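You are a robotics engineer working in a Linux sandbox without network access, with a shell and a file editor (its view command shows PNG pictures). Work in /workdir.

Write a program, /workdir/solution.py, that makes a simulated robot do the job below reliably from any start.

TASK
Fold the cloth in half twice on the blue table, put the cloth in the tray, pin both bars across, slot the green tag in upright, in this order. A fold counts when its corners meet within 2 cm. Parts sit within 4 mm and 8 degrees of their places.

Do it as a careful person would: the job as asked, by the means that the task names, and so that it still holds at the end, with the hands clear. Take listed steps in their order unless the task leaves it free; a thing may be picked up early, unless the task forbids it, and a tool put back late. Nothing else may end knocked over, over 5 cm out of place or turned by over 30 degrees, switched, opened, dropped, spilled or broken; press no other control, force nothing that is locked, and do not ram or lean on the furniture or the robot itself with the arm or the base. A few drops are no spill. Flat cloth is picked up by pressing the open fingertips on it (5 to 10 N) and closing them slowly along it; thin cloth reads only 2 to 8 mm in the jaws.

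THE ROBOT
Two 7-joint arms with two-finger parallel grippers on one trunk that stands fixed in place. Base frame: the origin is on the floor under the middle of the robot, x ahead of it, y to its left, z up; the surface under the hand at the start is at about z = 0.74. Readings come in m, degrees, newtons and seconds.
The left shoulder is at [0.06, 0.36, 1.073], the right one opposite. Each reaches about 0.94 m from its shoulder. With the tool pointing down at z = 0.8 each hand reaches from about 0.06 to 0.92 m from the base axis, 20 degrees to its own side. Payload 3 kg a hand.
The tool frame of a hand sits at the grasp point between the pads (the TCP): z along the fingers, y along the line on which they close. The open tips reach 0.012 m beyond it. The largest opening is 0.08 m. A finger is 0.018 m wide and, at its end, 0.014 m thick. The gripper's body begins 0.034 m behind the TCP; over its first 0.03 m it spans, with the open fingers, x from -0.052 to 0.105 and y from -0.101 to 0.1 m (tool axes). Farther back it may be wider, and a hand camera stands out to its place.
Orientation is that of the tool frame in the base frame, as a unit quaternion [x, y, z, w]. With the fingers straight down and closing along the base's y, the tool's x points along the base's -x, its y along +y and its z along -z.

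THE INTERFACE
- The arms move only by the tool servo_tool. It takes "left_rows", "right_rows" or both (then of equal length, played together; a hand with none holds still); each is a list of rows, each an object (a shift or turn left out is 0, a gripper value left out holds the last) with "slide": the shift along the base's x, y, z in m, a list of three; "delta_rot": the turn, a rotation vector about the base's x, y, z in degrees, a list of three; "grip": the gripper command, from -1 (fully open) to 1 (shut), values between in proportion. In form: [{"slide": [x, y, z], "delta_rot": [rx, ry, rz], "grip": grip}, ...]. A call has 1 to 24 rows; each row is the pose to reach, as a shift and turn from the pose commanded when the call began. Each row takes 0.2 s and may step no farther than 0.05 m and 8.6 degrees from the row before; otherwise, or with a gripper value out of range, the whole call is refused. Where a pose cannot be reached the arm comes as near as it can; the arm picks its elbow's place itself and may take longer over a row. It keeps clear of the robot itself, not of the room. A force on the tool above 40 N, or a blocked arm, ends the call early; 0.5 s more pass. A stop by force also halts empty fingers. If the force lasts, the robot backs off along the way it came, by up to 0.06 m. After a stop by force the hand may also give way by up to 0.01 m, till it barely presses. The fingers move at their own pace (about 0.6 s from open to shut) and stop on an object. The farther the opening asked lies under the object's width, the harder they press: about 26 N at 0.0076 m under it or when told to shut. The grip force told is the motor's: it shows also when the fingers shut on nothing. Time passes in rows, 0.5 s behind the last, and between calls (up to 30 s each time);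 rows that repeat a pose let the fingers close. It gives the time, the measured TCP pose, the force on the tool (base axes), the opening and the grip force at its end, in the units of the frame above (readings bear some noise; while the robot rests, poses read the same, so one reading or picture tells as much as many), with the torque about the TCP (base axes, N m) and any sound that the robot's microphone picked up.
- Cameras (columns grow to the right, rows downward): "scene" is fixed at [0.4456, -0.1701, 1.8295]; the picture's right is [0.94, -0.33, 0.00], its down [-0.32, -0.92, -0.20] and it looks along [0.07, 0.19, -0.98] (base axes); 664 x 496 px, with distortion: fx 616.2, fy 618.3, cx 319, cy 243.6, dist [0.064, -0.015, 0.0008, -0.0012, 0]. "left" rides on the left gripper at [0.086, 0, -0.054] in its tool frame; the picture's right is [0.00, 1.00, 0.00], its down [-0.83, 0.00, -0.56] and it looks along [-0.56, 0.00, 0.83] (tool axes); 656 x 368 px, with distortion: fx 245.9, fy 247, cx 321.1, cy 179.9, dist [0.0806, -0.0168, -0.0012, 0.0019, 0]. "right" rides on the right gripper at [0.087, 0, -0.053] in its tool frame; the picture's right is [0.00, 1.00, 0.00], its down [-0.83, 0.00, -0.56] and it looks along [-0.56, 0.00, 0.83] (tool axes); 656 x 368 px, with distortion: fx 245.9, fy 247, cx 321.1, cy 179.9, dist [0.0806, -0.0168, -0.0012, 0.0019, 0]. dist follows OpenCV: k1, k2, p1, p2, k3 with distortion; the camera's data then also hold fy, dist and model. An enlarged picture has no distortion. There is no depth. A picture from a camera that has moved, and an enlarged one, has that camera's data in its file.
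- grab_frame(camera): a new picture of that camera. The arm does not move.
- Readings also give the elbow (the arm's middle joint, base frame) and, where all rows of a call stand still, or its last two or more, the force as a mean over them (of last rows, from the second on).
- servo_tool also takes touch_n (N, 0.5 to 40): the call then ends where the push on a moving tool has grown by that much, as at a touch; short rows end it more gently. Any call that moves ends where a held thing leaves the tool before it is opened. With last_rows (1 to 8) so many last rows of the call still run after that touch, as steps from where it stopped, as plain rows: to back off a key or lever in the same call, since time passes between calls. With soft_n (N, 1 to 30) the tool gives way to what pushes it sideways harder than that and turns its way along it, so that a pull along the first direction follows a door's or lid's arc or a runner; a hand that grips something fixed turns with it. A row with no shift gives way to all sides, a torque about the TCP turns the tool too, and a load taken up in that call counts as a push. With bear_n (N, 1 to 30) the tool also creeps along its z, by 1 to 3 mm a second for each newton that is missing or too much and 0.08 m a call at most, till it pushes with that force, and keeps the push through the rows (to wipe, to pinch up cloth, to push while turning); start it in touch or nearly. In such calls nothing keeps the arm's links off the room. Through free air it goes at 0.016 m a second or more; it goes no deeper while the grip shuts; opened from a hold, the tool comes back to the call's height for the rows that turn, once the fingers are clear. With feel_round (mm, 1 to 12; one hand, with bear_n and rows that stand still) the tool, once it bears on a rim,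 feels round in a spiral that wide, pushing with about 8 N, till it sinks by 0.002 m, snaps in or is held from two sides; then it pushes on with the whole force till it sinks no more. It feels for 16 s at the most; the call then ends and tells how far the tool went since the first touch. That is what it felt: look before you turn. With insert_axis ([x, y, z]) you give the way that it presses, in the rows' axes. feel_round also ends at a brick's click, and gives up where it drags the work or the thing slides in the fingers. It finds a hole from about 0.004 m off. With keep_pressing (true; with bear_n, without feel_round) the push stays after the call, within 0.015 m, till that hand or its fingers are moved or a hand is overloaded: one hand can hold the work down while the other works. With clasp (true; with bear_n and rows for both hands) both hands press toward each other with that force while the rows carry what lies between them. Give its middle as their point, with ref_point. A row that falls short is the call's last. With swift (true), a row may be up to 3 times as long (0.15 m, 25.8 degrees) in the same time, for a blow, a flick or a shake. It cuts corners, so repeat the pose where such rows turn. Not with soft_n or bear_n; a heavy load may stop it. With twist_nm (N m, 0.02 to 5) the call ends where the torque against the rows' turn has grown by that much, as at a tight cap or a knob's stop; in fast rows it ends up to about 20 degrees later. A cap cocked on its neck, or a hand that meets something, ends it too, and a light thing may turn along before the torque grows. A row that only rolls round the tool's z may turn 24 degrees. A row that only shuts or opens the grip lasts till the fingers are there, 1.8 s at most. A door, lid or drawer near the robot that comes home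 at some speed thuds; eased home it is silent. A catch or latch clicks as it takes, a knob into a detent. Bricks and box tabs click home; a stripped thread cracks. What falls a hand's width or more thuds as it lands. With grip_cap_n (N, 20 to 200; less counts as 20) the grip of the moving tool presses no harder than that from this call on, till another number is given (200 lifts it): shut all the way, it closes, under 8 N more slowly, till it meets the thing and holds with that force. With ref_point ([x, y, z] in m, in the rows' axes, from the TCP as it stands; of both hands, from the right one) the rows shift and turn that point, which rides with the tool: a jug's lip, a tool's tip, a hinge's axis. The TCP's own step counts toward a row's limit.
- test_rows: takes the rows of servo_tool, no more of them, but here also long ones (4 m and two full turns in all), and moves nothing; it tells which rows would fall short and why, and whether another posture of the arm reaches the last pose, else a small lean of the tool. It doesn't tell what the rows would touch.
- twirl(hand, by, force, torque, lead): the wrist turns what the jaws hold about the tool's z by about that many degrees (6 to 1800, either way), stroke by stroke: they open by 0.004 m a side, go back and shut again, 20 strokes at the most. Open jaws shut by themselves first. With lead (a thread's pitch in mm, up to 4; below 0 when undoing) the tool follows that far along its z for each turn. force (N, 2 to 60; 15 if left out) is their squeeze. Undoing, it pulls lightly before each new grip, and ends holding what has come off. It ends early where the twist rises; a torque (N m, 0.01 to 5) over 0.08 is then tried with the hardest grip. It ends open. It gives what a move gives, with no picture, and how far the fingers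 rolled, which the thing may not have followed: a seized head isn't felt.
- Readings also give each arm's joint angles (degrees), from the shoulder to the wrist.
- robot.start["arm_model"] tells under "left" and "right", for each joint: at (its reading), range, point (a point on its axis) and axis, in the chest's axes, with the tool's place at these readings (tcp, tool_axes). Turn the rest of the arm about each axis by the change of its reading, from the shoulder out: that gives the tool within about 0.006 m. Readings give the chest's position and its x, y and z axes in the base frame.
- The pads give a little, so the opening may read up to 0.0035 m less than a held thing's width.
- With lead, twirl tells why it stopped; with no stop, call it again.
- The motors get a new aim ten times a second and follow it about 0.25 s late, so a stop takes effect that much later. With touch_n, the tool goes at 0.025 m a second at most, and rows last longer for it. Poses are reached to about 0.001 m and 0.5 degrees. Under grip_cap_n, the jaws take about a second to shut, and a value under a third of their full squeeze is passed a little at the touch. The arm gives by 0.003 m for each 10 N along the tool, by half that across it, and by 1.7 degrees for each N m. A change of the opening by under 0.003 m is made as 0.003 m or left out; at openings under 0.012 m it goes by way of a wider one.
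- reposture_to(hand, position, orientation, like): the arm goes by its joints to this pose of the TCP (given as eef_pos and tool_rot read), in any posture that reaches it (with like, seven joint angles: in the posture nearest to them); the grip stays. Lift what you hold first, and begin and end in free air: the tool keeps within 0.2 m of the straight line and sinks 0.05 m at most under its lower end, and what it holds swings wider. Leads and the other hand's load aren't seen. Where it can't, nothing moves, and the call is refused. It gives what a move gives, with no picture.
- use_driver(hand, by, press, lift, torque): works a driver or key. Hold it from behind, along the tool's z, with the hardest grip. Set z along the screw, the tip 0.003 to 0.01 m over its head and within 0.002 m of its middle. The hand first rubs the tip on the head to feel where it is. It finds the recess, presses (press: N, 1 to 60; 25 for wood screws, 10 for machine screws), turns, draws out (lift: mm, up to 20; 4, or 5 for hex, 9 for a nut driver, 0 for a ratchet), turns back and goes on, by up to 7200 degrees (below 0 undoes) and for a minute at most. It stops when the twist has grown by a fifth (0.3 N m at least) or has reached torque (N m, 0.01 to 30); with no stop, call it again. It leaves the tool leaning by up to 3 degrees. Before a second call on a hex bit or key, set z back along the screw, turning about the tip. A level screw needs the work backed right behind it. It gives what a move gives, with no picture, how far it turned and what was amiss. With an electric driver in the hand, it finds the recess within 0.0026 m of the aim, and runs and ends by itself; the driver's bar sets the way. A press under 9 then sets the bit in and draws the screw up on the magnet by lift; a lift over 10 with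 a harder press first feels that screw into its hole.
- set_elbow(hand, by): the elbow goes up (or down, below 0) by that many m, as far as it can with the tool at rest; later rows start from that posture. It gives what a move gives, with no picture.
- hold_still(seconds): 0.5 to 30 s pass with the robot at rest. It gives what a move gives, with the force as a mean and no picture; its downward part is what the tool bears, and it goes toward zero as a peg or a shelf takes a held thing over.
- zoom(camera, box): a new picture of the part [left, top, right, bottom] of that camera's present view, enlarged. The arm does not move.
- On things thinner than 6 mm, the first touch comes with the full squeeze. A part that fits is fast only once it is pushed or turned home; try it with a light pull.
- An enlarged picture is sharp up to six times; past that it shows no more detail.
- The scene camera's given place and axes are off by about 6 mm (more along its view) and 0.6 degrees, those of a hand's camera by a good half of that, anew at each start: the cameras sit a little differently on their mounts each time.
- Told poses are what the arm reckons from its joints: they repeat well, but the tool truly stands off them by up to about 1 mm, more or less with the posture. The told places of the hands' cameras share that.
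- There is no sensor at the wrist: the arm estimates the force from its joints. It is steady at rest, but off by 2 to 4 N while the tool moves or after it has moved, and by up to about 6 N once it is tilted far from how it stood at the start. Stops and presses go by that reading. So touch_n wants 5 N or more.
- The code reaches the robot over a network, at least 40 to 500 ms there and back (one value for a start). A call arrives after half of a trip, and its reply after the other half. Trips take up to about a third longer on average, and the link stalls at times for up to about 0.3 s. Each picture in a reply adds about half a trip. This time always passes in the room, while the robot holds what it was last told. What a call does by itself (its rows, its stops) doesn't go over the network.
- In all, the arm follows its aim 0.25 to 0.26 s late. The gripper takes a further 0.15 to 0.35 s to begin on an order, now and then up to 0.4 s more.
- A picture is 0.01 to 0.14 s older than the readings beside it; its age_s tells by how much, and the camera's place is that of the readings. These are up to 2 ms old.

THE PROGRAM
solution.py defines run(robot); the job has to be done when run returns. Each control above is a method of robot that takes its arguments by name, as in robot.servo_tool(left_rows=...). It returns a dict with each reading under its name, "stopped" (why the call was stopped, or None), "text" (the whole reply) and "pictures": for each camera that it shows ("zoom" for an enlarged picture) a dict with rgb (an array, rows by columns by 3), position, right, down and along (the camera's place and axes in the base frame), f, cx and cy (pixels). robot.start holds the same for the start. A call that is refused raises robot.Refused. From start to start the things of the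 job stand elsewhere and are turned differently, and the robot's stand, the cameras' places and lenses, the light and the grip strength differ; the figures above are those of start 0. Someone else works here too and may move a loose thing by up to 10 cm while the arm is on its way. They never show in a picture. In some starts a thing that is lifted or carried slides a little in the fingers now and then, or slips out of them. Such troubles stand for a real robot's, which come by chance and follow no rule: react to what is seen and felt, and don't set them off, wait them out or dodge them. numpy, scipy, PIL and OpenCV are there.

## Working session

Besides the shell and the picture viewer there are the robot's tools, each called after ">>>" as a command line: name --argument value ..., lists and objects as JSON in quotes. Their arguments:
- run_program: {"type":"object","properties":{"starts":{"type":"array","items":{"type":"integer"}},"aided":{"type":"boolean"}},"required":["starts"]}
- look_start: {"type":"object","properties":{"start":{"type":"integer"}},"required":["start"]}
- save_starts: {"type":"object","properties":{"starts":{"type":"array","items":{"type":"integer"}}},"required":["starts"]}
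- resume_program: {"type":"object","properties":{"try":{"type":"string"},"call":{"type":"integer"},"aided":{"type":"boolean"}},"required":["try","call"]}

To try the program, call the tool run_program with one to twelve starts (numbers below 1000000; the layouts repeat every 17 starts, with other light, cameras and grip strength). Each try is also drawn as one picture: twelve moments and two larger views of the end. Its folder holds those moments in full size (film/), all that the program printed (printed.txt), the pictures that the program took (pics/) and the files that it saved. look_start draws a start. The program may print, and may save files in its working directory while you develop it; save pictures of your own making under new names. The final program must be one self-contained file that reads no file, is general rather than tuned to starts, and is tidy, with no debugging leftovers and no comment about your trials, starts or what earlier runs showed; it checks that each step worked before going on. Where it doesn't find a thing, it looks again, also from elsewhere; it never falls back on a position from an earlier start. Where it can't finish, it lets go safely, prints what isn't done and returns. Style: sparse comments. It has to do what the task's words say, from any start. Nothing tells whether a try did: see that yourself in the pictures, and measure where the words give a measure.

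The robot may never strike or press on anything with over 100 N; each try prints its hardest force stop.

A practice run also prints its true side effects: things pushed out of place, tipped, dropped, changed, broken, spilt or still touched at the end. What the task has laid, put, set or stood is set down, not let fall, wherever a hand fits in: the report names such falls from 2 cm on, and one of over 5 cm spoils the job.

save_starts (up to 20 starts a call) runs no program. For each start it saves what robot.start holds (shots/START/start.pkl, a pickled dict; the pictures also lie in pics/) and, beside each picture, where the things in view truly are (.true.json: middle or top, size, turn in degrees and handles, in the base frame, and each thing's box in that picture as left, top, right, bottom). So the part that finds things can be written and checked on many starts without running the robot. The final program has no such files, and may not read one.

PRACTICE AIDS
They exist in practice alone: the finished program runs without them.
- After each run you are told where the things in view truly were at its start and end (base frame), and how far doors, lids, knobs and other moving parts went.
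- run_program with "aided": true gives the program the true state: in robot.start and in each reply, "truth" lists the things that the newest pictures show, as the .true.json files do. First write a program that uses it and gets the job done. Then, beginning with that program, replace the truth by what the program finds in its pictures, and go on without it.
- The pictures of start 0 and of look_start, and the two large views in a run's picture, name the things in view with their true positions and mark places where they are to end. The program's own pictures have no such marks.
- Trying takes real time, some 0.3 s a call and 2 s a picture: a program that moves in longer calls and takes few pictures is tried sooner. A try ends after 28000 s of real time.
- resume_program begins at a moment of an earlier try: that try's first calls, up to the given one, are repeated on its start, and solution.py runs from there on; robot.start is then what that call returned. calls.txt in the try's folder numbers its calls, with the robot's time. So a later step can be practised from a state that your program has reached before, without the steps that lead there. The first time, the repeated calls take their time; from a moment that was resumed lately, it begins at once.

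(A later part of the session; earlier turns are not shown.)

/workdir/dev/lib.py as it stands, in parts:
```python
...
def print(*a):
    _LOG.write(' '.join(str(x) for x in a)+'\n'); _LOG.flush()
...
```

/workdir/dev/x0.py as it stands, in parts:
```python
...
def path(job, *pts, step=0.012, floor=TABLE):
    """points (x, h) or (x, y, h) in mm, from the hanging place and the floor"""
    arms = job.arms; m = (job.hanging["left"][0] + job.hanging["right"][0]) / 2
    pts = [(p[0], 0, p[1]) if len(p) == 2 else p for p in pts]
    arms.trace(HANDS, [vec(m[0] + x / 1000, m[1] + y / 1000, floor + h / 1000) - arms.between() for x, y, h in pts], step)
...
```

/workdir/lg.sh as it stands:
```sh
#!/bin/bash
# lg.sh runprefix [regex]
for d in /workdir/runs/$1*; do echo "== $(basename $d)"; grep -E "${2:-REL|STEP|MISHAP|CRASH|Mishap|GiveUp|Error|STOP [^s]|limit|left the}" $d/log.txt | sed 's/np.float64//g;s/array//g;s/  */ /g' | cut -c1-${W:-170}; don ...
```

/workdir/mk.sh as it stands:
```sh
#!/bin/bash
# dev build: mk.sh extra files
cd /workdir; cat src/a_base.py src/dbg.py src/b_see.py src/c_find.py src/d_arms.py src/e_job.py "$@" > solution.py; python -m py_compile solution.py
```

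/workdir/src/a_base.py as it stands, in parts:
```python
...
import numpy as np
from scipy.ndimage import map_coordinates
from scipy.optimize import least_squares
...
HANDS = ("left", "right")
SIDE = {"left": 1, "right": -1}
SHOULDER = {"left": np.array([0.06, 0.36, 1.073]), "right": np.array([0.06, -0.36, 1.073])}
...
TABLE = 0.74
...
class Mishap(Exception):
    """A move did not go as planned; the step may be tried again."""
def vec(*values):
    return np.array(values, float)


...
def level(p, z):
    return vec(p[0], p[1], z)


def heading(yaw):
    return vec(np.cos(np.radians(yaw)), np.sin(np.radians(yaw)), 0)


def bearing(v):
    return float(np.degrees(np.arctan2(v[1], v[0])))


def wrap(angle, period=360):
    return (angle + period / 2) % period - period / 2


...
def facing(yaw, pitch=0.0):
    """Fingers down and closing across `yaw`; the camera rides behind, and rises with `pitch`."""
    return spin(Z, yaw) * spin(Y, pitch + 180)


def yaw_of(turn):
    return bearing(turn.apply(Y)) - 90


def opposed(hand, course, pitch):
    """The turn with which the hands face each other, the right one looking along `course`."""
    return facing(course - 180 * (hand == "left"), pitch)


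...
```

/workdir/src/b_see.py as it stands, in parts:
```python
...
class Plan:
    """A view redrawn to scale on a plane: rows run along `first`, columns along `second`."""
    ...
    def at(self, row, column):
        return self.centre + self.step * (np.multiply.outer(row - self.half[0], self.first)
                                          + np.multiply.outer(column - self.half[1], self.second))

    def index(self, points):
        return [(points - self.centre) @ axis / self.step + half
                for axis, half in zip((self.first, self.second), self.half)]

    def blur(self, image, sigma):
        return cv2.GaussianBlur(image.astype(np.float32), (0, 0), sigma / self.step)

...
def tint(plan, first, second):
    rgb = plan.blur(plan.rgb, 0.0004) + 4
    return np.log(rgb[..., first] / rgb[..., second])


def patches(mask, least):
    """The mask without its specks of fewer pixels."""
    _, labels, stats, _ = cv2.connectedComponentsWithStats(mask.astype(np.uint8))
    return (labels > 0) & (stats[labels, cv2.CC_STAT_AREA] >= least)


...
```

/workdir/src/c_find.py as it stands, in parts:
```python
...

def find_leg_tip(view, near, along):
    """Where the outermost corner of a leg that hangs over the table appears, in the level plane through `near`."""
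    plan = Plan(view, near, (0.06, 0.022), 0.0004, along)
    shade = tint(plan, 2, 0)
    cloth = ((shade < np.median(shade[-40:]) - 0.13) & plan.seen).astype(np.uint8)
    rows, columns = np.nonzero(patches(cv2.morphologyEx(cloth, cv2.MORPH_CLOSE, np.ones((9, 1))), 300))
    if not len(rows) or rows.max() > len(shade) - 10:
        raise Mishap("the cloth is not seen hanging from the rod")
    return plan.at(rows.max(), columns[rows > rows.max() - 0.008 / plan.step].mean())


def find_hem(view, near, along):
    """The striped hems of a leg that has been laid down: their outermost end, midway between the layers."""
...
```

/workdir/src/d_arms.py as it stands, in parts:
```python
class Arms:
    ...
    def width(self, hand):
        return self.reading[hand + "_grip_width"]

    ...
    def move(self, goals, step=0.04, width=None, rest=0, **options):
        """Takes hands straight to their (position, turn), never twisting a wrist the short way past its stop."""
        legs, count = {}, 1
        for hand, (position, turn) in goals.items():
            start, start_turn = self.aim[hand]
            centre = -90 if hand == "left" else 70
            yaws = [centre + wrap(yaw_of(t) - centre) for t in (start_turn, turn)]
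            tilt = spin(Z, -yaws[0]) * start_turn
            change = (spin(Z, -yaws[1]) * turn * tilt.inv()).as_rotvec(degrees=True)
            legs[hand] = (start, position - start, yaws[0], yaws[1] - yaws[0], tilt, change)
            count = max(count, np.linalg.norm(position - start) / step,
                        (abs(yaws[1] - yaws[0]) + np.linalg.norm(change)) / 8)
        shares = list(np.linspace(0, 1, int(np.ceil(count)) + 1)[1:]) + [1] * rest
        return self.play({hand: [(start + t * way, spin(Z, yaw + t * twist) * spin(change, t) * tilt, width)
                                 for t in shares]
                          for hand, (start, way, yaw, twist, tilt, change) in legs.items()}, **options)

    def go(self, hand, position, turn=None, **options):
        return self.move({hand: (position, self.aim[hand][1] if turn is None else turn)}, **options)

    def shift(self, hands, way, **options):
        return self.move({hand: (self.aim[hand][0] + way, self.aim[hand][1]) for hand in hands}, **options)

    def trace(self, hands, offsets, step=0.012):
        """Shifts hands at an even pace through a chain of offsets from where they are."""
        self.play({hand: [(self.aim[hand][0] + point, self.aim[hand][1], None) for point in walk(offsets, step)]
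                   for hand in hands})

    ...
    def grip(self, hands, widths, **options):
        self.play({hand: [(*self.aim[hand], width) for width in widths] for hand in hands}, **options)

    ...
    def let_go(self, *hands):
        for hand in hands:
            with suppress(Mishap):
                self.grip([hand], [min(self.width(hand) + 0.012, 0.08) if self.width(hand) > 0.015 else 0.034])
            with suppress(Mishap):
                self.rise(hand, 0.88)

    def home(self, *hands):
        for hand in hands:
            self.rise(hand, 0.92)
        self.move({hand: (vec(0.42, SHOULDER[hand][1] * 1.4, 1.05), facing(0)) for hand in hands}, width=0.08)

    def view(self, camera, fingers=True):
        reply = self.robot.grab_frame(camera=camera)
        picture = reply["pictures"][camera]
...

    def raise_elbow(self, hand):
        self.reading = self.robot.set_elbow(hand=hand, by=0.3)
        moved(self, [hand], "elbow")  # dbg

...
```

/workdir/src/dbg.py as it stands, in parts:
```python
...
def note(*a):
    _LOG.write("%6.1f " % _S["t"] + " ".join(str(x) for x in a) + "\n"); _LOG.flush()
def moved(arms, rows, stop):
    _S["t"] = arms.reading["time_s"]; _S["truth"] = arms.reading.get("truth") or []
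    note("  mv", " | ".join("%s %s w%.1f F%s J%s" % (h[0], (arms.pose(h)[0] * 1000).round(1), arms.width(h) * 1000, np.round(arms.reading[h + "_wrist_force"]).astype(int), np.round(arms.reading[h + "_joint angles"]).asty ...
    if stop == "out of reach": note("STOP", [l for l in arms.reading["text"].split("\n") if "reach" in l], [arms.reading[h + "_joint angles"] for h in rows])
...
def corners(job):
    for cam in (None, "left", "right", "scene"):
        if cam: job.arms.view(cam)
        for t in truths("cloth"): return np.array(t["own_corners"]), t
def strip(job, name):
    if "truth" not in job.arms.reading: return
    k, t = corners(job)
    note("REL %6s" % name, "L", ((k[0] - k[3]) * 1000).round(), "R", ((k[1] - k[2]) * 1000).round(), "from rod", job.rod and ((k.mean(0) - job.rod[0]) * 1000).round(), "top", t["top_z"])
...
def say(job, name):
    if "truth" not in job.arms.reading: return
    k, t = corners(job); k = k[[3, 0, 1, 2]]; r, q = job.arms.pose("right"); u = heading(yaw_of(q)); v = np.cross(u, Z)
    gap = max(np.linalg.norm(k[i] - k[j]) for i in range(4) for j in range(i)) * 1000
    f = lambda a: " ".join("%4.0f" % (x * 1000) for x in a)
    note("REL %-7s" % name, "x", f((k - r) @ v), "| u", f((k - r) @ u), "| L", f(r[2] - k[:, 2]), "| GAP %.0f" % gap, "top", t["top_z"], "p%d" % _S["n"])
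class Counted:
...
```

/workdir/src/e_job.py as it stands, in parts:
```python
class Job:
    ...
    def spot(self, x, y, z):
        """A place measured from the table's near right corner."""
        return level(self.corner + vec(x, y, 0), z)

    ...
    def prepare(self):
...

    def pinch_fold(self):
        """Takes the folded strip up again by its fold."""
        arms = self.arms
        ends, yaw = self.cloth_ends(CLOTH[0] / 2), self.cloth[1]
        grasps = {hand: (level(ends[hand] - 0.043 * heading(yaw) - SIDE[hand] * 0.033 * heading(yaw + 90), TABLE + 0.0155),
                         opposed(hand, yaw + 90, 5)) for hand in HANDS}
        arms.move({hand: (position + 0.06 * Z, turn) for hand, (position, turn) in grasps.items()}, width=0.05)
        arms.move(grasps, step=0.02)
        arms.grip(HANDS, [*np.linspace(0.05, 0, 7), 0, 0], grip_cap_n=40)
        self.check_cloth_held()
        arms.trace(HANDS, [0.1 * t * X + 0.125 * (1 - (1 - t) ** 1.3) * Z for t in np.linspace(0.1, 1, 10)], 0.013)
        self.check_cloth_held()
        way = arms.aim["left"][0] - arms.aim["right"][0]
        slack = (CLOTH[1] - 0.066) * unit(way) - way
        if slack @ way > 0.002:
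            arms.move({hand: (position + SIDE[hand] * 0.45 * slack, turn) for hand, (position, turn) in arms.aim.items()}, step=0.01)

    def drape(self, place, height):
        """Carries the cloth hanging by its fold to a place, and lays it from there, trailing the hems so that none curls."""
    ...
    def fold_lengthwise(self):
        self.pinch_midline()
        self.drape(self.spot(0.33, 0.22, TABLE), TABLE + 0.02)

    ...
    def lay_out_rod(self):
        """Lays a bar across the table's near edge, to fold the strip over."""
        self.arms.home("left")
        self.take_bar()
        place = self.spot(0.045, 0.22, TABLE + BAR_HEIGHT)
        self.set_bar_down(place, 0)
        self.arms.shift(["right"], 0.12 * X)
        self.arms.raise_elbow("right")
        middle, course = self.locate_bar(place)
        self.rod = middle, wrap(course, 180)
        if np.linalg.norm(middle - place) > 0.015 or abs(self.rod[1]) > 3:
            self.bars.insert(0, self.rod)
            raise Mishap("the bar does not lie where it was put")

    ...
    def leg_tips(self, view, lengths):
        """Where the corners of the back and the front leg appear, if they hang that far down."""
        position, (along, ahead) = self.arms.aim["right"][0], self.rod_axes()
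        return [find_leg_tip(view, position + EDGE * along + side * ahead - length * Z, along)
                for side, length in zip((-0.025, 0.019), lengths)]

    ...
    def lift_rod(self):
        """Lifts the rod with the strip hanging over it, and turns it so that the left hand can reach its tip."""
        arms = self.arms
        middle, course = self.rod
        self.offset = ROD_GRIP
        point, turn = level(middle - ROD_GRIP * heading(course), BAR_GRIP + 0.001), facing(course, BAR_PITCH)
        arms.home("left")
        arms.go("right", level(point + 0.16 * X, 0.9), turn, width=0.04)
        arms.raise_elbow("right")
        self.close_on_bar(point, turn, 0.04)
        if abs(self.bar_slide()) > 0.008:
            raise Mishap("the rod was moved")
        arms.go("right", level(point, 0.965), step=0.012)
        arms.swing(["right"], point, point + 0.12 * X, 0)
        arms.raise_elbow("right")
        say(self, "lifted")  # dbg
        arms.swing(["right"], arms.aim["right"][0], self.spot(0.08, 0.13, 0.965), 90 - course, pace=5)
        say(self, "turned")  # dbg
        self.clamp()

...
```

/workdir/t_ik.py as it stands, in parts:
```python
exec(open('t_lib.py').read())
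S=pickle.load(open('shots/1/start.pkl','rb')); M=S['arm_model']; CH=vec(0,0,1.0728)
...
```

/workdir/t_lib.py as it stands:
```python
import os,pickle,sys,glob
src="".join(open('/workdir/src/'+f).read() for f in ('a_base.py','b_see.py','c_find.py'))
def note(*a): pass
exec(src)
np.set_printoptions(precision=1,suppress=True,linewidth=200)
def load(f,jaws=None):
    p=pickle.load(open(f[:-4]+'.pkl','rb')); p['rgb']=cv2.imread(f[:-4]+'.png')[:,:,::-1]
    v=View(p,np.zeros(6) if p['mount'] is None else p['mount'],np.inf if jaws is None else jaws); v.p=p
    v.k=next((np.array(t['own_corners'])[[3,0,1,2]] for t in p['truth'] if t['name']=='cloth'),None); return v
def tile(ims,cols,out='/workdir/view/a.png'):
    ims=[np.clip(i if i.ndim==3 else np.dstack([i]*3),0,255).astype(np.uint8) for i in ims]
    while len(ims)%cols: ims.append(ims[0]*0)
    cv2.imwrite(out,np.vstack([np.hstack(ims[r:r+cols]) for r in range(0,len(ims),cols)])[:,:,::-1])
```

```bash
cd /workdir; cat > ed.py <<'E'
import re
def sub(f,a,b,n=1):
    s=open(f).read(); assert a in s,(f,a); open(f,'w').write(s.replace(a,b,n))
def method(f,name,new):
    s=open(f).read(); m=re.search(r'    def %s\(self.*?(?=\n    def |\n    # |\Z)'%name,s,re.S); assert m,name
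    new=new.strip('\n')
    open(f,'w').write(s[:m.start()]+new+'\n'+s[m.end():] if new else s[:m.start()]+s[m.end()+1:])
def func(f,name,new):
    s=open(f).read(); m=re.search(r'^def %s\(.*?(?=\n\n\S|\Z)'%name,s,re.S|re.M); assert m,name
    new=new.strip('\n')
    open(f,'w').write(s[:m.start()]+new+'\n'+s[m.end():] if new else s[:m.start()]+s[m.end()+2:])
B,S,F,A,J,D=['/workdir/src/'+f for f in ('a_base.py','b_see.py','c_find.py','d_arms.py','e_job.py','dbg.py')]
E
python3 - <<'E'
from ed import *
sub(B,'def opposed(','''def wrist_yaw(hand, turn):
    """The yaw of a turn, counted within the range that this wrist can sweep."""
    centre = -90 if hand == "left" else 70
    return centre + wrap(yaw_of(turn) - centre)


def opposed(''')
sub(A,'''            centre = -90 if hand == "left" else 70
            yaws = [centre + wrap(yaw_of(t) - centre) for t in (start_turn, turn)]
''','''            yaws = wrist_yaw(hand, start_turn), wrist_yaw(hand, turn)
''')
method(A,'raise_elbow','''
    def settle(self, hand, pace=360):
        """Brings the elbow back over the line from shoulder to tool, where the joints have most room."""
        position, turn = self.aim[hand]
        joints, out = vec(*self.reading[hand + "_joint angles"]), bearing(position - SHOULDER[hand])
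        change = vec(-SIDE[hand] * out, 0, 0, joints[3], 0, 45, SIDE[hand] * (wrist_yaw(hand, turn) - out)) - joints
        drift = np.abs(change[[0, 2, 4]]).max()
        for share in np.linspace(0, 1, int(np.ceil((drift - 15) / pace)) + 1)[1:] if drift > 15 else ():
            with suppress(self.robot.Refused):
                self.reading = self.robot.reposture_to(hand=hand, position=position.tolist(), orientation=turn.as_quat().tolist(),
                                                       like=(joints + share * change).tolist())
                moved(self, [hand], "settle")  # dbg
''')
sub(A,'''facing(0)) for hand in hands}, width=0.08)
''','''facing(0)) for hand in hands}, width=0.08)
        for hand in hands:
            self.settle(hand)
''')
sub(J,'''        self.arms.shift(["right"], 0.12 * X)
        self.arms.raise_elbow("right")
''','''        self.arms.shift(["right"], vec(0.15, 0, 0.06))
        self.arms.settle("right")
''')
sub(J,'''        arms.go("right", level(point + 0.16 * X, 0.9), turn, width=0.04)
        arms.raise_elbow("right")
''','''        arms.go("right", level(point + 0.16 * X, 0.92), turn, width=0.04)
        arms.settle("right")
''')
sub(J,'''        arms.raise_elbow("right")
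''','''        say(self, "up")  # dbg
        arms.settle("right", 12)
''')
sub(J,'def pinch_fold(self):','def pinch_fold(self, H=0.0155, W=0.05, C=0.043):')
sub(J,'0.043 * heading(yaw)','C * heading(yaw)'); sub(J,'TABLE + 0.0155','TABLE + H')
sub(J,'in grasps.items()}, width=0.05)','in grasps.items()}, width=W)'); sub(J,'np.linspace(0.05, 0, 7)','np.linspace(W, 0, 7)')
E
cat > dev/x2.py <<'E'


def run(robot):
    robot = Counted(robot); job = Job(robot); arms = job.arms
    try:
        job.prepare(); job.fold_lengthwise()
        for p in [(0.0175, .05, .043), (0.0195, .05, .043), (0.0175, .04, .048), (0.0195, .04, .048), (0.0175, .05, .043), (0.0185, .05, .043), (0.0165, .04, .048), (0.0185, .04, .048)]:
            try:
                job.pinch_fold(*p); note("REL", p, [round(arms.width(h) * 1000, 1) for h in HANDS])
                job.drape(job.spot(0.27, 0.22, TABLE), TABLE + 0.022)
            except Mishap as m:
                note("REL MISHAP", p, m); arms.let_go(*HANDS)
    except Exception:
        import traceback; note("CRASH", traceback.format_exc()[-500:])
E
./mk.sh dev/x2.py
```

```text
(no output)
```

>>> run_program --starts '[3,2]' --aided true

```text
start 3: the program ran to its end; ended at 314 s after 141 calls; force stops 0; side effects: none; picture: runs/081_start3/film.png
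truly, at the start (base frame, m): cloth middle [0.554, -0.097, 0.741], its own corners [[0.432, 0.098, 0.741], [0.409, -0.261, 0.742], [0.667, -0.287, 0.741], [0.691, 0.072, 0.741]], 100% lying open; blue table top [0.699, 0.365, 0.74], turned -90.0 degrees; tray top [0.595, 0.265, 0.744], turned -90.0 degrees; keeper bar middle [0.845, -0.051, 0.748], turned 90.0 degrees; keeper bar middle [0.786, -0.096, 0.748], turned -88.0 degrees; green tag middle [0.755, 0.08, 0.78], turned -90.0 degrees; tray middle [0.589, 0.265, 0.767], turned -90.0 degrees; binding roll middle [0.51, 0.465, 0.756], turned 90.0 degrees; swatch pad middle [0.65, 0.465, 0.752], turned -180.0 degrees; brown mailer right inner wall middle [0.57, 0.564, 0.741], turned to 0.0 degrees (shut 90.0, open 0.0); leaflet middle [0.893, 0.375, 0.873], turned -90.0 degrees; brown mailer right wall top middle [0.57, 0.595, 0.741], turned to 0.0 degrees (shut 90.0, open 0.0); red tag middle [0.815, 0.08, 0.78], turned -90.0 degrees
truly, at the end (base frame, m): cloth middle [0.563, -0.087, 0.745], its own corners [[0.644, 0.094, 0.741], [0.634, -0.234, 0.741], [0.614, -0.265, 0.741], [0.561, 0.069, 0.754]], 51% lying open; blue table top [0.699, 0.365, 0.74], turned -90.0 degrees; tray top [0.595, 0.265, 0.744], turned -90.0 degrees; keeper bar middle [0.845, -0.051, 0.748], turned 90.0 degrees; keeper bar middle [0.786, -0.096, 0.748], turned -88.0 degrees; green tag middle [0.755, 0.08, 0.78], turned -90.0 degrees; tray middle [0.589, 0.265, 0.767], turned -90.0 degrees; red tag middle [0.815, 0.08, 0.78], turned -90.0 degrees; binding roll middle [0.51, 0.465, 0.756], turned 90.0 degrees; swatch pad middle [0.65, 0.465, 0.752], turned -180.0 degrees; label roll middle [0.94, -0.005, 0.76], turned 90.0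 degrees; label roll middle [0.94, -0.155, 0.76], turned 90.0 degrees; label roll middle [0.948, -0.23, 0.76], turned 90.0 degrees
truly, parts that move: brown mailer right inner wall turns from 90 (shut) to 0 (open) degrees: 0 at the start, 0 to 0 on the way, 0 at the end; brown mailer right wall top turns from 90 (shut) to 0 (open) degrees: 0 at the start, 0 to 0 on the way, 0 at the end; brown mailer right front ear turns from 90 (shut) to 0 (open) degrees: -0 at the start, -0 to -0 on the way, -0 at the end; brown mailer right outer wall turns from 90 (shut) to 0 (open) degrees: 0 at the start, 0 to 0 on the way, 0 at the end; brown mailer front wall turns from 90 (shut) to 0 (open) degrees: 0 at the start, 0 to 0 on the way, 0 at the end; brown mailer right back ear turns from 90 (shut) to 0 (open) degrees: 0 at the start, 0 to 0 on the way, 0 at the end

start 2: the program ran to its end; ended at 355 s after 153 calls; force stops 0; side effects: none; picture: runs/081_start2/film.png
truly, at the start (base frame, m): cloth middle [0.58, -0.229, 0.741], its own corners [[0.445, -0.042, 0.741], [0.446, -0.402, 0.742], [0.706, -0.411, 0.741], [0.705, -0.051, 0.741]], 100% lying open; blue table top [0.699, 0.215, 0.74], turned -90.0 degrees; tray top [0.595, 0.115, 0.744], turned -90.0 degrees; keeper bar middle [0.741, -0.248, 0.748], turned -88.0 degrees; keeper bar middle [0.829, -0.295, 0.748], turned 100.0 degrees; green tag middle [0.755, -0.07, 0.78], turned -90.0 degrees; brown mailer front wall middle [0.477, 0.61, 0.741], turned to 0.0 degrees (shut 90.0, open 0.0); brown mailer right front ear middle [0.478, 0.482, 0.741], turned to -0.0 degrees (shut 90.0, open 0.0); brown mailer middle [0.57, 0.61, 0.741], turned -90.0 degrees; brown mailer left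 front ear middle [0.478, 0.739, 0.741], turned to -0.0 degrees (shut 90.0, open 0.0); brown mailer right outer wall middle [0.57, 0.478, 0.741], turned to 0.0 degrees (shut 90.0, open 0.0); brown mailer right wall top middle [0.57, 0.445, 0.741], turned to 0.0 degrees (shut 90.0, open 0.0); brown mailer left outer wall middle [0.57, 0.743, 0.741], turned to 0.0 degrees (shut 90.0, open 0.0); brown mailer right inner wall middle [0.57, 0.414, 0.741], turned to 0.0 degrees (shut 90.0, open 0.0); brown mailer back wall middle [0.663, 0.61, 0.741], turned to -0.0 degrees (shut 90.0, open 0.0); brown mailer left wall top middle [0.57, 0.775, 0.741], turned to 0.0 degrees (shut 90.0, open 0.0)
truly, at the end (base frame, m): cloth middle [0.563, -0.235, 0.743], its own corners [[0.627, -0.045, 0.741], [0.647, -0.402, 0.741], [0.615, -0.409, 0.742], [0.593, -0.057, 0.743]], 54% lying open; blue table top [0.699, 0.215, 0.74], turned -90.0 degrees; tray top [0.595, 0.115, 0.744], turned -90.0 degrees; keeper bar middle [0.741, -0.248, 0.748], turned -88.0 degrees; keeper bar middle [0.829, -0.295, 0.748], turned 100.0 degrees; green tag middle [0.755, -0.07, 0.78], turned -90.0 degrees; binding roll middle [0.51, 0.315, 0.756], turned 90.0 degrees; swatch pad middle [0.65, 0.315, 0.752], turned -180.0 degrees; red tag middle [0.815, -0.07, 0.78], turned -90.0 degrees
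truly, parts that move: brown mailer front wall turns from 90 (shut) to 0 (open) degrees: 0 at the start, 0 to 0 on the way, 0 at the end; brown mailer right front ear turns from 90 (shut) to 0 (open) degrees: -0 at the start, -0 to -0 on the way, -0 at the end; brown mailer left front ear turns from 90 (shut) to 0 (open) degrees: -0 at the start, -0 to -0 on the way, -0 at the end; brown mailer right outer wall turns from 90 (shut) to 0 (open) degrees: 0 at the start, 0 to 0 on the way, 0 at the end; brown mailer right wall top turns from 90 (shut) to 0 (open) degrees: 0 at the start, 0 to 0 on the way, 0 at the end; brown mailer left outer wall turns from 90 (shut) to 0 (open) degrees: 0 at the start, 0 to 0 on the way, 0 at the end; brown mailer right inner wall turns from 90 (shut) to 0 (open) degrees: 0 at the start, 0 to 0 on the way, 0 at the end; brown mailer back wall turns from 90 (shut) to 0 (open) degrees: -0 at the start, -0 to -0 on the way, -0 at the end
```

```bash
cd /workdir; ./lg.sh 081 "REL|MISHAP|CRASH|Mishap|settle|GiveUp"; grep -h "FLAT  hang1" runs/081*/log.txt | sed 's/  */ /g'
```

```text
== 081_start2
 27.8 mv l [ 420.1 504.3 1049.8] w80.0 F[1 1 1] J[-21 -27 0 149 0 58 -22] STOP settle
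 82.5 REL draped L [ 3. 9. -2.] R [-4. 9. -1.] from rod None top 0.757
 105.7 REL (0.0175, 0.05, 0.043) [2.2, 2.2]
 118.2 REL draped L [ 4. 10. -2.] R [-3. 9. -1.] from rod None top 0.757
 130.7 REL (0.0195, 0.05, 0.043) [2.9, 1.9]
 143.1 REL draped L [15. 8. -2.] R [-3. 6. -1.] from rod None top 0.762
 161.7 REL (0.0175, 0.04, 0.048) [2.7, 2.2]
 174.1 REL draped L [16. 7. -2.] R [-5. 6. -1.] from rod None top 0.763
 188.0 REL (0.0195, 0.04, 0.048) [2.7, 2.1]
 200.8 REL draped L [16. 7. -2.] R [-4. 5. -1.] from rod None top 0.762
 219.4 REL (0.0175, 0.05, 0.043) [2.9, 2.2]
 232.0 REL draped L [29. 8. -2.] R [ 0. -4. -2.] from rod None top 0.768
 247.7 REL MISHAP (0.0185, 0.05, 0.043) the cloth is not in both hands
 275.7 REL (0.0165, 0.04, 0.048) [2.7, 2.2]
 288.7 REL draped L [34. 12. -2.] R [32. 7. -1.] from rod None top 0.774
 353.9 CRASH Traceback (most recent call last):
 job.pinch_fold(*p); note("REL", p, [round(arms.width(h) * 1000, 1) for h in HANDS])
 raise GiveUp("the cloth does not lie as it should")
<run_path>.GiveUp: the cloth does not lie as it should
== 081_start3
 3.7 mv r [ 419.9 -503.7 1050. ] w80.0 F[0 2 0] J[-21 -27 0 149 0 58 -22] STOP settle
 27.4 mv l [ 420.5 504.2 1050.4] w80.0 F[ 2 -3 -1] J[-21 -27 0 149 0 58 -22] STOP settle
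 73.8 REL draped L [-2. 11. -1.] R [-3. 10. -1.] from rod None top 0.757
 87.3 REL (0.0175, 0.05, 0.043) [2.0, 2.3]
 99.0 REL draped L [ 3. 9. -2.] R [-2. 10. -1.] from rod None top 0.757
 112.2 REL (0.0195, 0.05, 0.043) [2.0, 2.0]
 124.2 REL draped L [ 3. 10. -2.] R [-3. 9. -1.] from rod None top 0.757
 142.0 REL (0.0175, 0.04, 0.048) [2.3, 2.0]
 153.9 REL draped L [ 3. 9. -2.] R [-4. 9. -1.] from rod None top 0.757
 171.0 REL (0.0195, 0.04, 0.048) [2.0, 2.0]
 183.3 REL draped L [ 2. 10. -2.] R [-3. 9. -1.] from rod None top 0.757
 205.9 REL (0.0175, 0.05, 0.043) [2.3, 2.3]
 217.9 REL draped L [34. 26. -2.] R [-3. -1. -1.] from rod None top 0.759
 236.4 REL (0.0185, 0.05, 0.043) [3.2, 2.0]
 248.3 REL draped L [69. 38. -1.] R [-2. -9. -2.] from rod None top 0.772
 273.5 REL (0.0165, 0.04, 0.048) [6.1, 2.3]
 286.1 REL draped L [75. 16. -2.] R [16. 18. 0.] from rod None top 0.769
 300.0 REL (0.0185, 0.04, 0.048) [2.9, 2.0]
 313.4 REL draped L [ 83. 25. -13.] R [20. 31. 0.] from rod None top 0.77
 71.6 FLAT hang1 L in/out [-5 35 11] [14 20 17] R [ -3 -25 12] [ 0 -34 13] h 137
 107.7 FLAT hang1 L in/out [ 6 41 11] [19 28 18] R [ -5 -26 10] [ -2 -36 12] h 138
 132.8 FLAT hang1 L in/out [13 43 13] [11 36 34] R [ -7 -24 4] [ -4 -31 6] h 137
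 163.8 FLAT hang1 L in/out [-1 40 11] [ 4 30 32] R [ -6 -26 10] [ 5 -34 10] h 137
 190.2 FLAT hang1 L in/out [-2 42 11] [ 6 32 32] R [ -6 -27 8] [ 3 -35 8] h 138
 221.5 FLAT hang1 L in/out [10 48 23] [16 30 50] R [ 0 -21 10] [ 6 -17 14] h 138
 278.0 FLAT hang1 L in/out [15 43 26] [12 14 52] R [-28 -16 1] [ 8 -31 27] h 137
 64.0 FLAT hang1 L in/out [-5 35 11] [-1 21 12] R [ -2 -27 11] [ -2 -36 12] h 137
 89.2 FLAT hang1 L in/out [ 2 42 10] [12 29 15] R [ -5 -28 11] [ -6 -39 13] h 137
 114.2 FLAT hang1 L in/out [-4 40 9] [17 26 16] R [ -5 -28 7] [ -5 -38 7] h 137
 144.0 FLAT hang1 L in/out [ 6 39 11] [17 27 17] R [ -7 -28 10] [ 1 -40 11] h 137
 173.0 FLAT hang1 L in/out [ 3 39 9] [15 27 16] R [ -5 -28 9] [ 1 -40 9] h 137
 208.0 FLAT hang1 L in/out [ 4 45 11] [15 5 40] R [ 1 -23 10] [ 8 -21 13] h 137
 238.4 FLAT hang1 L in/out [27 39 19] [13 -4 80] R [ 1 -25 9] [ 13 -17 15] h 137
 275.5 FLAT hang1 L in/out [ 7 37 25] [ 23 15 117] R [ 8 0 11] [ 7 -30 34] h 140
 302.2 FLAT hang1 L in/out [ 0 38 18] [ 42 -1 123] R [10 6 6] [ 2 -29 25] h 140
```

```bash
cd /workdir; python3 - <<'E'
from ed import *
sub(J,'''        arms.move({hand: (position + 0.06 * Z, turn) for hand, (position, turn) in grasps.items()}, width=W)
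        arms.move(grasps, step=0.02)
        arms.grip(HANDS, [*np.linspace(W, 0, 7), 0, 0], grip_cap_n=40)
''','''        clear = -0.01 * heading(yaw)
        arms.move({hand: (position + clear + 0.05 * Z, turn) for hand, (position, turn) in grasps.items()}, width=W)
        arms.trace(HANDS, [-0.05 * Z, -0.05 * Z - clear], 0.01)
        arms.grip(HANDS, [0.75 * W, 0.5 * W, 0.25 * W, 0], grip_cap_n=40)
''')
E
cat > dev/x2.py <<'E'


def run(robot):
    robot = Counted(robot); job = Job(robot); arms = job.arms
    try:
        job.prepare(); job.fold_lengthwise()
        for p in [(0.0175, .04, .048), (0.0175, .04, .045), (0.0185, .04, .051), (0.0175, .04, .048), (0.0165, .04, .048), (0.0175, .04, .042), (0.0195, .04, .045)]:
            try:
                job.pinch_fold(*p); note("REL", p, [round(arms.width(h) * 1000, 1) for h in HANDS])
                job.drape(job.spot(0.27, 0.22, TABLE), TABLE + 0.022)
                k = corners(job)[0]
                if max(abs(k[0] - k[3])[0], abs(k[1] - k[2])[0]) > 0.025: break
            except Mishap as m:
                note("REL MISHAP", p, m); arms.let_go(*HANDS)
    except Exception:
        import traceback; note("CRASH", traceback.format_exc()[-500:])
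E
./mk.sh dev/x2.py
```

```text
(no output)
```

>>> run_program --starts '[3,2]' --aided true

```text
start 3: the program ran to its end; ended at 284 s after 124 calls; force stops 0; side effects: none; picture: runs/082_start3/film.png
truly, at the start (base frame, m): cloth middle [0.554, -0.097, 0.741], its own corners [[0.432, 0.098, 0.741], [0.409, -0.261, 0.742], [0.667, -0.287, 0.741], [0.691, 0.072, 0.741]], 100% lying open; blue table top [0.699, 0.365, 0.74], turned -90.0 degrees; tray top [0.595, 0.265, 0.744], turned -90.0 degrees; keeper bar middle [0.845, -0.051, 0.748], turned 90.0 degrees; keeper bar middle [0.786, -0.096, 0.748], turned -88.0 degrees; green tag middle [0.755, 0.08, 0.78], turned -90.0 degrees; tray middle [0.589, 0.265, 0.767], turned -90.0 degrees; binding roll middle [0.51, 0.465, 0.756], turned 90.0 degrees; swatch pad middle [0.65, 0.465, 0.752], turned -180.0 degrees; brown mailer right inner wall middle [0.57, 0.564, 0.741], turned to 0.0 degrees (shut 90.0, open 0.0); leaflet middle [0.893, 0.375, 0.873], turned -90.0 degrees; brown mailer right wall top middle [0.57, 0.595, 0.741], turned to 0.0 degrees (shut 90.0, open 0.0); red tag middle [0.815, 0.08, 0.78], turned -90.0 degrees
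truly, at the end (base frame, m): cloth middle [0.571, -0.083, 0.742], its own corners [[0.631, 0.105, 0.741], [0.628, -0.254, 0.741], [0.632, -0.264, 0.742], [0.629, 0.094, 0.743]], 53% lying open; blue table top [0.699, 0.365, 0.74], turned -90.0 degrees; tray top [0.595, 0.265, 0.744], turned -90.0 degrees; keeper bar middle [0.845, -0.051, 0.748], turned 90.0 degrees; keeper bar middle [0.786, -0.096, 0.748], turned -88.0 degrees; green tag middle [0.755, 0.08, 0.78], turned -90.0 degrees; tray middle [0.589, 0.265, 0.767], turned -90.0 degrees; red tag middle [0.815, 0.08, 0.78], turned -90.0 degrees; binding roll middle [0.51, 0.465, 0.756], turned 90.0 degrees; swatch pad middle [0.65, 0.465, 0.752], turned -180.0 degrees; label roll middle [0.94, -0.155, 0.76], turned 90.0 degrees; label roll middle [0.94, -0.005, 0.76], turned 90.0 degrees; label roll middle [0.948, -0.23, 0.76], turned 90.0 degrees
truly, parts that move: brown mailer right inner wall turns from 90 (shut) to 0 (open) degrees: 0 at the start, 0 to 0 on the way, 0 at the end; brown mailer right wall top turns from 90 (shut) to 0 (open) degrees: 0 at the start, 0 to 0 on the way, 0 at the end; brown mailer right front ear turns from 90 (shut) to 0 (open) degrees: -0 at the start, -0 to -0 on the way, -0 at the end; brown mailer right outer wall turns from 90 (shut) to 0 (open) degrees: 0 at the start, 0 to 0 on the way, 0 at the end; brown mailer front wall turns from 90 (shut) to 0 (open) degrees: 0 at the start, 0 to 0 on the way, 0 at the end; brown mailer right back ear turns from 90 (shut) to 0 (open) degrees: 0 at the start, 0 to 0 on the way, 0 at the end

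start 2: the program ran to its end; ended at 294 s after 123 calls; force stops 0; side effects: none; picture: runs/082_start2/film.png
truly, at the start (base frame, m): cloth middle [0.58, -0.229, 0.741], its own corners [[0.445, -0.042, 0.741], [0.446, -0.402, 0.742], [0.706, -0.411, 0.741], [0.705, -0.051, 0.741]], 100% lying open; blue table top [0.699, 0.215, 0.74], turned -90.0 degrees; tray top [0.595, 0.115, 0.744], turned -90.0 degrees; keeper bar middle [0.741, -0.248, 0.748], turned -88.0 degrees; keeper bar middle [0.829, -0.295, 0.748], turned 100.0 degrees; green tag middle [0.755, -0.07, 0.78], turned -90.0 degrees; brown mailer front wall middle [0.477, 0.61, 0.741], turned to 0.0 degrees (shut 90.0, open 0.0); brown mailer right front ear middle [0.478, 0.482, 0.741], turned to -0.0 degrees (shut 90.0, open 0.0); brown mailer middle [0.57, 0.61, 0.741], turned -90.0 degrees; brown mailer left front ear middle [0.478, 0.739, 0.741], turned to -0.0 degrees (shut 90.0, open 0.0); brown mailer right outer wall middle [0.57, 0.478, 0.741], turned to 0.0 degrees (shut 90.0, open 0.0); brown mailer right wall top middle [0.57, 0.445, 0.741], turned to 0.0 degrees (shut 90.0, open 0.0); brown mailer left outer wall middle [0.57, 0.743, 0.741], turned to 0.0 degrees (shut 90.0, open 0.0); brown mailer right inner wall middle [0.57, 0.414, 0.741], turned to 0.0 degrees (shut 90.0, open 0.0); brown mailer back wall middle [0.663, 0.61, 0.741], turned to -0.0 degrees (shut 90.0, open 0.0); brown mailer left wall top middle [0.57, 0.775, 0.741], turned to 0.0 degrees (shut 90.0, open 0.0)
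truly, at the end (base frame, m): cloth middle [0.571, -0.233, 0.742], its own corners [[0.631, -0.045, 0.741], [0.628, -0.405, 0.741], [0.632, -0.415, 0.742], [0.627, -0.056, 0.743]], 53% lying open; blue table top [0.699, 0.215, 0.74], turned -90.0 degrees; tray top [0.595, 0.115, 0.744], turned -90.0 degrees; keeper bar middle [0.741, -0.248, 0.748], turned -88.0 degrees; keeper bar middle [0.829, -0.295, 0.748], turned 100.0 degrees; green tag middle [0.755, -0.07, 0.78], turned -90.0 degrees; tray middle [0.589, 0.115, 0.767], turned -90.0 degrees; red tag middle [0.815, -0.07, 0.78], turned -90.0 degrees; binding roll middle [0.51, 0.315, 0.756], turned 90.0 degrees; swatch pad middle [0.65, 0.315, 0.752], turned -180.0 degrees; label roll middle [0.94, -0.155, 0.76], turned 90.0 degrees; label roll middle [0.94, -0.305, 0.76], turned 90.0 degrees; label roll middle [0.948, -0.38, 0.76], turned 90.0 degrees
truly, parts that move: brown mailer front wall turns from 90 (shut) to 0 (open) degrees: 0 at the start, 0 to 0 on the way, 0 at the end; brown mailer right front ear turns from 90 (shut) to 0 (open) degrees: -0 at the start, -0 to -0 on the way, -0 at the end; brown mailer left front ear turns from 90 (shut) to 0 (open) degrees: -0 at the start, -0 to -0 on the way, -0 at the end; brown mailer right outer wall turns from 90 (shut) to 0 (open) degrees: 0 at the start, 0 to 0 on the way, 0 at the end; brown mailer right wall top turns from 90 (shut) to 0 (open) degrees: 0 at the start, 0 to 0 on the way, 0 at the end; brown mailer left outer wall turns from 90 (shut) to 0 (open) degrees: 0 at the start, 0 to 0 on the way, 0 at the end; brown mailer right inner wall turns from 90 (shut) to 0 (open) degrees: 0 at the start, 0 to 0 on the way, 0 at the end; brown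 mailer back wall turns from 90 (shut) to 0 (open) degrees: -0 at the start, -0 to -0 on the way, -0 at the end
```

```bash
cd /workdir; ./lg.sh 082 "REL|MISHAP|CRASH|Mishap|GiveUp"; grep -h "FLAT  hang1" runs/082*/log.txt | sed 's/  */ /g'
```

```text
== 082_start2
 81.0 REL draped L [ 3. 9. -2.] R [-4. 8. -1.] from rod None top 0.757
 98.0 REL (0.0175, 0.04, 0.048) [2.5, 2.4]
 110.5 REL draped L [ 3. 10. -2.] R [-4. 9. -1.] from rod None top 0.756
 132.3 REL (0.0175, 0.04, 0.045) [2.5, 2.2]
 144.6 REL draped L [ 2. 10. -2.] R [-3. 9. -1.] from rod None top 0.757
 161.4 REL (0.0185, 0.04, 0.051) [2.5, 2.4]
 173.9 REL draped L [ 4. 10. -2.] R [-4. 9. -1.] from rod None top 0.757
 195.6 REL (0.0175, 0.04, 0.048) [2.5, 2.4]
 208.3 REL draped L [ 3. 11. -2.] R [-4. 10. -1.] from rod None top 0.757
 225.4 REL (0.0165, 0.04, 0.048) [2.5, 2.5]
 238.1 REL draped L [ 3. 11. -2.] R [-3. 10. -1.] from rod None top 0.756
 256.3 REL (0.0175, 0.04, 0.042) [2.4, 2.4]
 268.6 REL draped L [ 4. 11. -2.] R [-4. 10. -1.] from rod None top 0.756
 280.6 REL (0.0195, 0.04, 0.045) [2.2, 2.2]
 293.5 REL draped L [ 4. 11. -2.] R [-4. 10. -1.] from rod None top 0.757
== 082_start3
 72.2 REL draped L [ 2. 9. -2.] R [-3. 9. -1.] from rod None top 0.757
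 93.1 REL (0.0175, 0.04, 0.048) [2.6, 2.0]
 105.1 REL draped L [ 4. 9. -2.] R [-4. 9. -1.] from rod None top 0.757
 121.7 REL (0.0175, 0.04, 0.045) [2.6, 2.0]
 133.8 REL draped L [ 2. 10. -2.] R [-4. 9. -1.] from rod None top 0.757
 149.5 REL (0.0185, 0.04, 0.051) [2.3, 2.3]
 161.6 REL draped L [ 2. 10. -2.] R [-4. 9. -1.] from rod None top 0.757
 182.5 REL (0.0175, 0.04, 0.048) [2.6, 2.3]
 194.2 REL draped L [ 2. 10. -2.] R [-4. 9. -1.] from rod None top 0.757
 215.4 REL (0.0165, 0.04, 0.048) [2.6, 2.3]
 227.1 REL draped L [ 3. 11. -2.] R [-3. 11. -1.] from rod None top 0.756
 243.6 REL (0.0175, 0.04, 0.042) [2.3, 2.3]
 255.8 REL draped L [ 2. 12. -2.] R [-3. 11. -1.] from rod None top 0.756
 272.3 REL (0.0195, 0.04, 0.045) [2.6, 2.0]
 284.3 REL draped L [ 2. 11. -2.] R [-4. 10. -1.] from rod None top 0.757
 70.5 FLAT hang1 L in/out [-8 34 10] [14 20 15] R [ -3 -28 12] [ -1 -36 12] h 136
 100.1 FLAT hang1 L in/out [ 8 41 11] [16 29 17] R [ -4 -27 10] [ -1 -38 10] h 136
 134.4 FLAT hang1 L in/out [ 4 39 11] [17 25 16] R [ -4 -27 10] [ -2 -39 12] h 136
 163.7 FLAT hang1 L in/out [ 7 40 11] [20 26 17] R [ -6 -27 9] [ -4 -39 10] h 137
 197.7 FLAT hang1 L in/out [ 2 40 11] [16 26 16] R [ -5 -28 11] [ -4 -39 11] h 136
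 227.6 FLAT hang1 L in/out [ 1 40 11] [16 26 16] R [ -6 -26 11] [ -6 -38 12] h 137
 258.4 FLAT hang1 L in/out [ 5 40 10] [18 26 17] R [ -4 -27 10] [ -2 -38 11] h 136
 282.8 FLAT hang1 L in/out [ 4 40 9] [16 26 15] R [ -6 -28 9] [ -4 -38 10] h 136
 62.3 FLAT hang1 L in/out [-7 35 10] [-2 22 12] R [ -4 -26 11] [ 1 -38 12] h 136
 95.1 FLAT hang1 L in/out [ 5 40 10] [13 28 14] R [ -4 -29 10] [ 4 -40 11] h 136
 123.7 FLAT hang1 L in/out [ 1 38 10] [12 26 15] R [ 1 -29 11] [ 3 -40 12] h 136
 151.7 FLAT hang1 L in/out [ 5 39 10] [13 27 16] R [ -3 -29 9] [ -3 -40 9] h 136
 184.5 FLAT hang1 L in/out [ 3 39 10] [12 27 16] R [ -5 -28 10] [ -3 -40 12] h 136
 217.3 FLAT hang1 L in/out [ 5 39 10] [12 27 15] R [ -6 -27 11] [ -5 -40 13] h 136
 245.6 FLAT hang1 L in/out [ 2 39 9] [11 26 16] R [ -5 -27 10] [ -5 -39 12] h 136
 274.3 FLAT hang1 L in/out [ 5 39 9] [16 25 15] R [ -4 -28 9] [ -3 -39 11] h 136
```

```bash
cd /workdir; cat > t_tip2.py <<'E'
exec(open('t_lib.py').read())
ims=[]
for f in ['080_start1/018','080_start1/024','080_start3/019','080_start1/019','080_start1/025','080_start3/020']:
    v=load('runs/'+f+'_lz.png'); r,q=v.p['poses']['right']; along=heading(yaw_of(q)); ahead=np.cross(along,Z)
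    z=r[2]-0.18; pl=Plan(v,level(r+0.195*along+0.019*ahead,z),(0.04,0.022),0.0004,-along); ks=v.k[2:]
    app=v.eye+(ks-v.eye)*((z-v.eye[2])/(ks[:,2]-v.eye[2]))[:,None]; rgb=pl.rgb.copy()
    for i,j in zip(*pl.index(app)): cv2.circle(rgb,(int(j),int(i)),4,(255,0,0),1)
    s=tint(pl,2,0); g=tint(pl,2,1); l=np.log(pl.rgb.sum(2)); l=pl.blur(l,0.0004)-pl.blur(l,0.003)
    ims+=[cv2.resize(a.astype(np.float32),None,fx=1.4,fy=1.4) for a in (rgb,128+400*(s-np.median(s)),128+700*(g-np.median(g)),128+600*l)]
tile(ims,12)
E
python3 t_tip2.py
```

```text
(no output)
```

View /workdir/view/a.png

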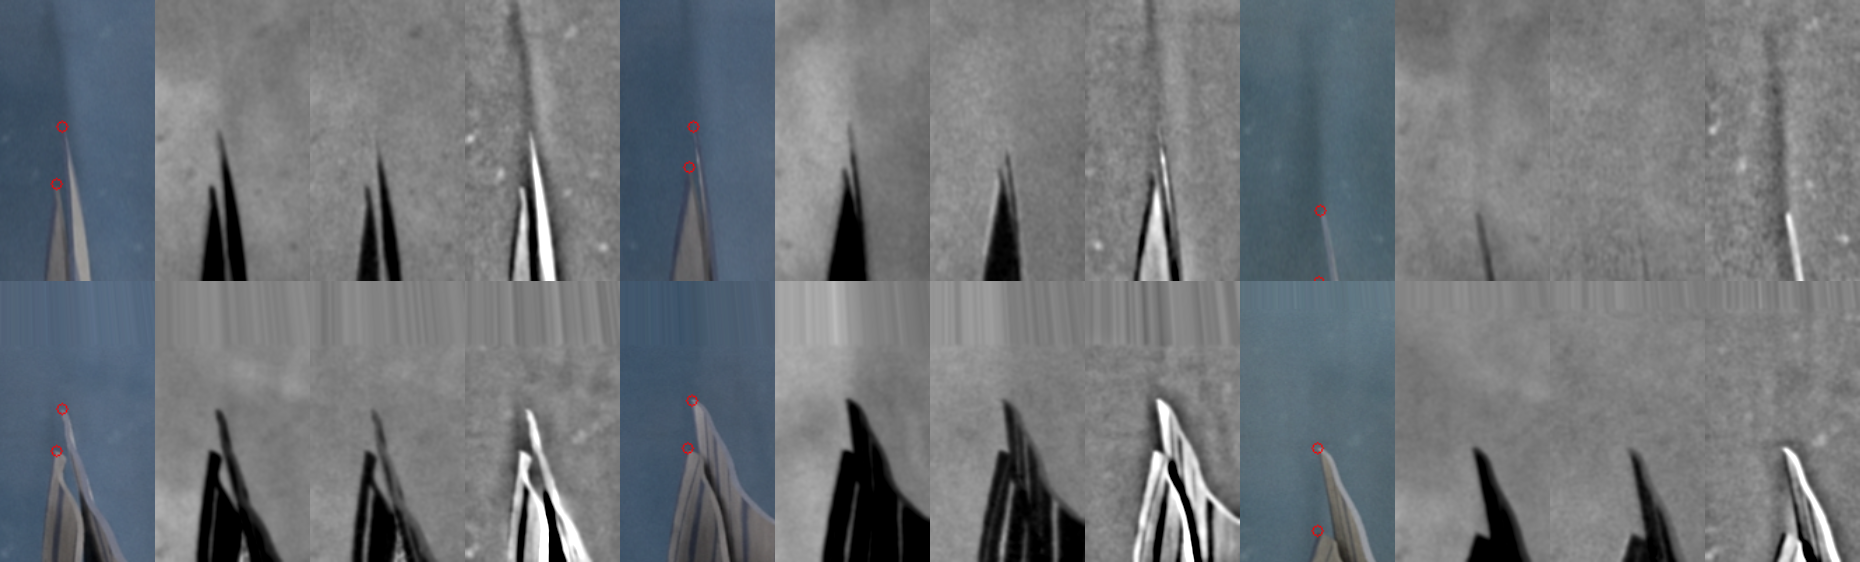

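```bash
cd /workdir; python3 - <<'E'
from ed import *
sub(B,'import map_coordinates','import map_coordinates, median_filter')
func(F,'find_leg_tip','''
def find_leg_tip(view, near, along):
    """Where the outermost corner of a leg that hangs over the table appears, in the level plane through `near`."""
    plan = Plan(view, near, (0.06, 0.022), 0.0004, along)
    shade = cv2.blur(tint(plan, 2, 0), (1, 3))
    table = np.maximum(median_filter(shade, (1, 25)), np.percentile(shade, 70) - 0.15)
    cloth = cv2.morphologyEx(((shade < table - 0.05) & plan.seen).astype(np.uint8), cv2.MORPH_CLOSE, np.ones((5, 1)))
    rows, columns = np.nonzero(patches(cloth, 300))
    if not len(rows) or rows.max() > len(shade) - 10:
        raise Mishap("the cloth is not seen hanging from the rod")
    return plan.at(rows.max() - 2, columns[rows > rows.max() - 0.008 / plan.step].mean())
''')
E
cat > t_tip3.py <<'E'
exec(open('t_lib.py').read())
import re
for d in sorted(glob.glob('runs/%s*'%sys.argv[1])):
  for l in open(d+'/log.txt'):
    m=re.search(r'REL ([ABC]) .* p(\d+)',l)
    if not m: continue
    f='%s/%03d_lz.png'%(d,int(m[2]))
    if not os.path.exists(f): continue
    v=load(f); r,q=v.p['poses']['right']; along=heading(yaw_of(q)); ahead=np.cross(along,Z); out=[]
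    for ks,dx,L in ((v.k[:2],-0.025,0.15),(v.k[2:],0.019,0.18)):
        z=r[2]-L
        try: t=find_leg_tip(v,level(r+0.195*along+dx*ahead,z),along)
        except Mishap: out.append(None); continue
        app=v.eye+(ks-v.eye)*((z-v.eye[2])/(ks[:,2]-v.eye[2]))[:,None]
        out.append(round(((t-app)@along).min()*1000,1))
    print(f[5:],m[1],*out)
E
python3 t_tip3.py 080; python3 t_tip3.py 079
```

```text
080_start1/018_lz.png A -0.8 -2.5
080_start1/019_lz.png B -0.5 -1.0
080_start1/020_lz.png C 0.2 -0.4
080_start1/024_lz.png A 0.8 -0.6
080_start1/025_lz.png B -0.3 -0.4
080_start1/026_lz.png C -0.8 -0.5
080_start3/019_lz.png A 5.2 -1.6
080_start3/020_lz.png B -0.2 -0.4
079_start2/018_lz.png A -1.2 -2.8
079_start2/019_lz.png B -1.0 -1.1
079_start2/020_lz.png C -0.6 -1.0
079_start2/024_lz.png A -1.5 -1.7
079_start2/025_lz.png B -0.5 -1.0
079_start8/018_lz.png A -0.3 -0.4
079_start8/019_lz.png B 0.7 0.2
079_start8/020_lz.png C 0.2 -0.3
079_start8/025_lz.png A -0.6 -0.6
079_start8/026_lz.png B 0.2 0.4
079_start8/027_lz.png C 0.5 -0.5
```

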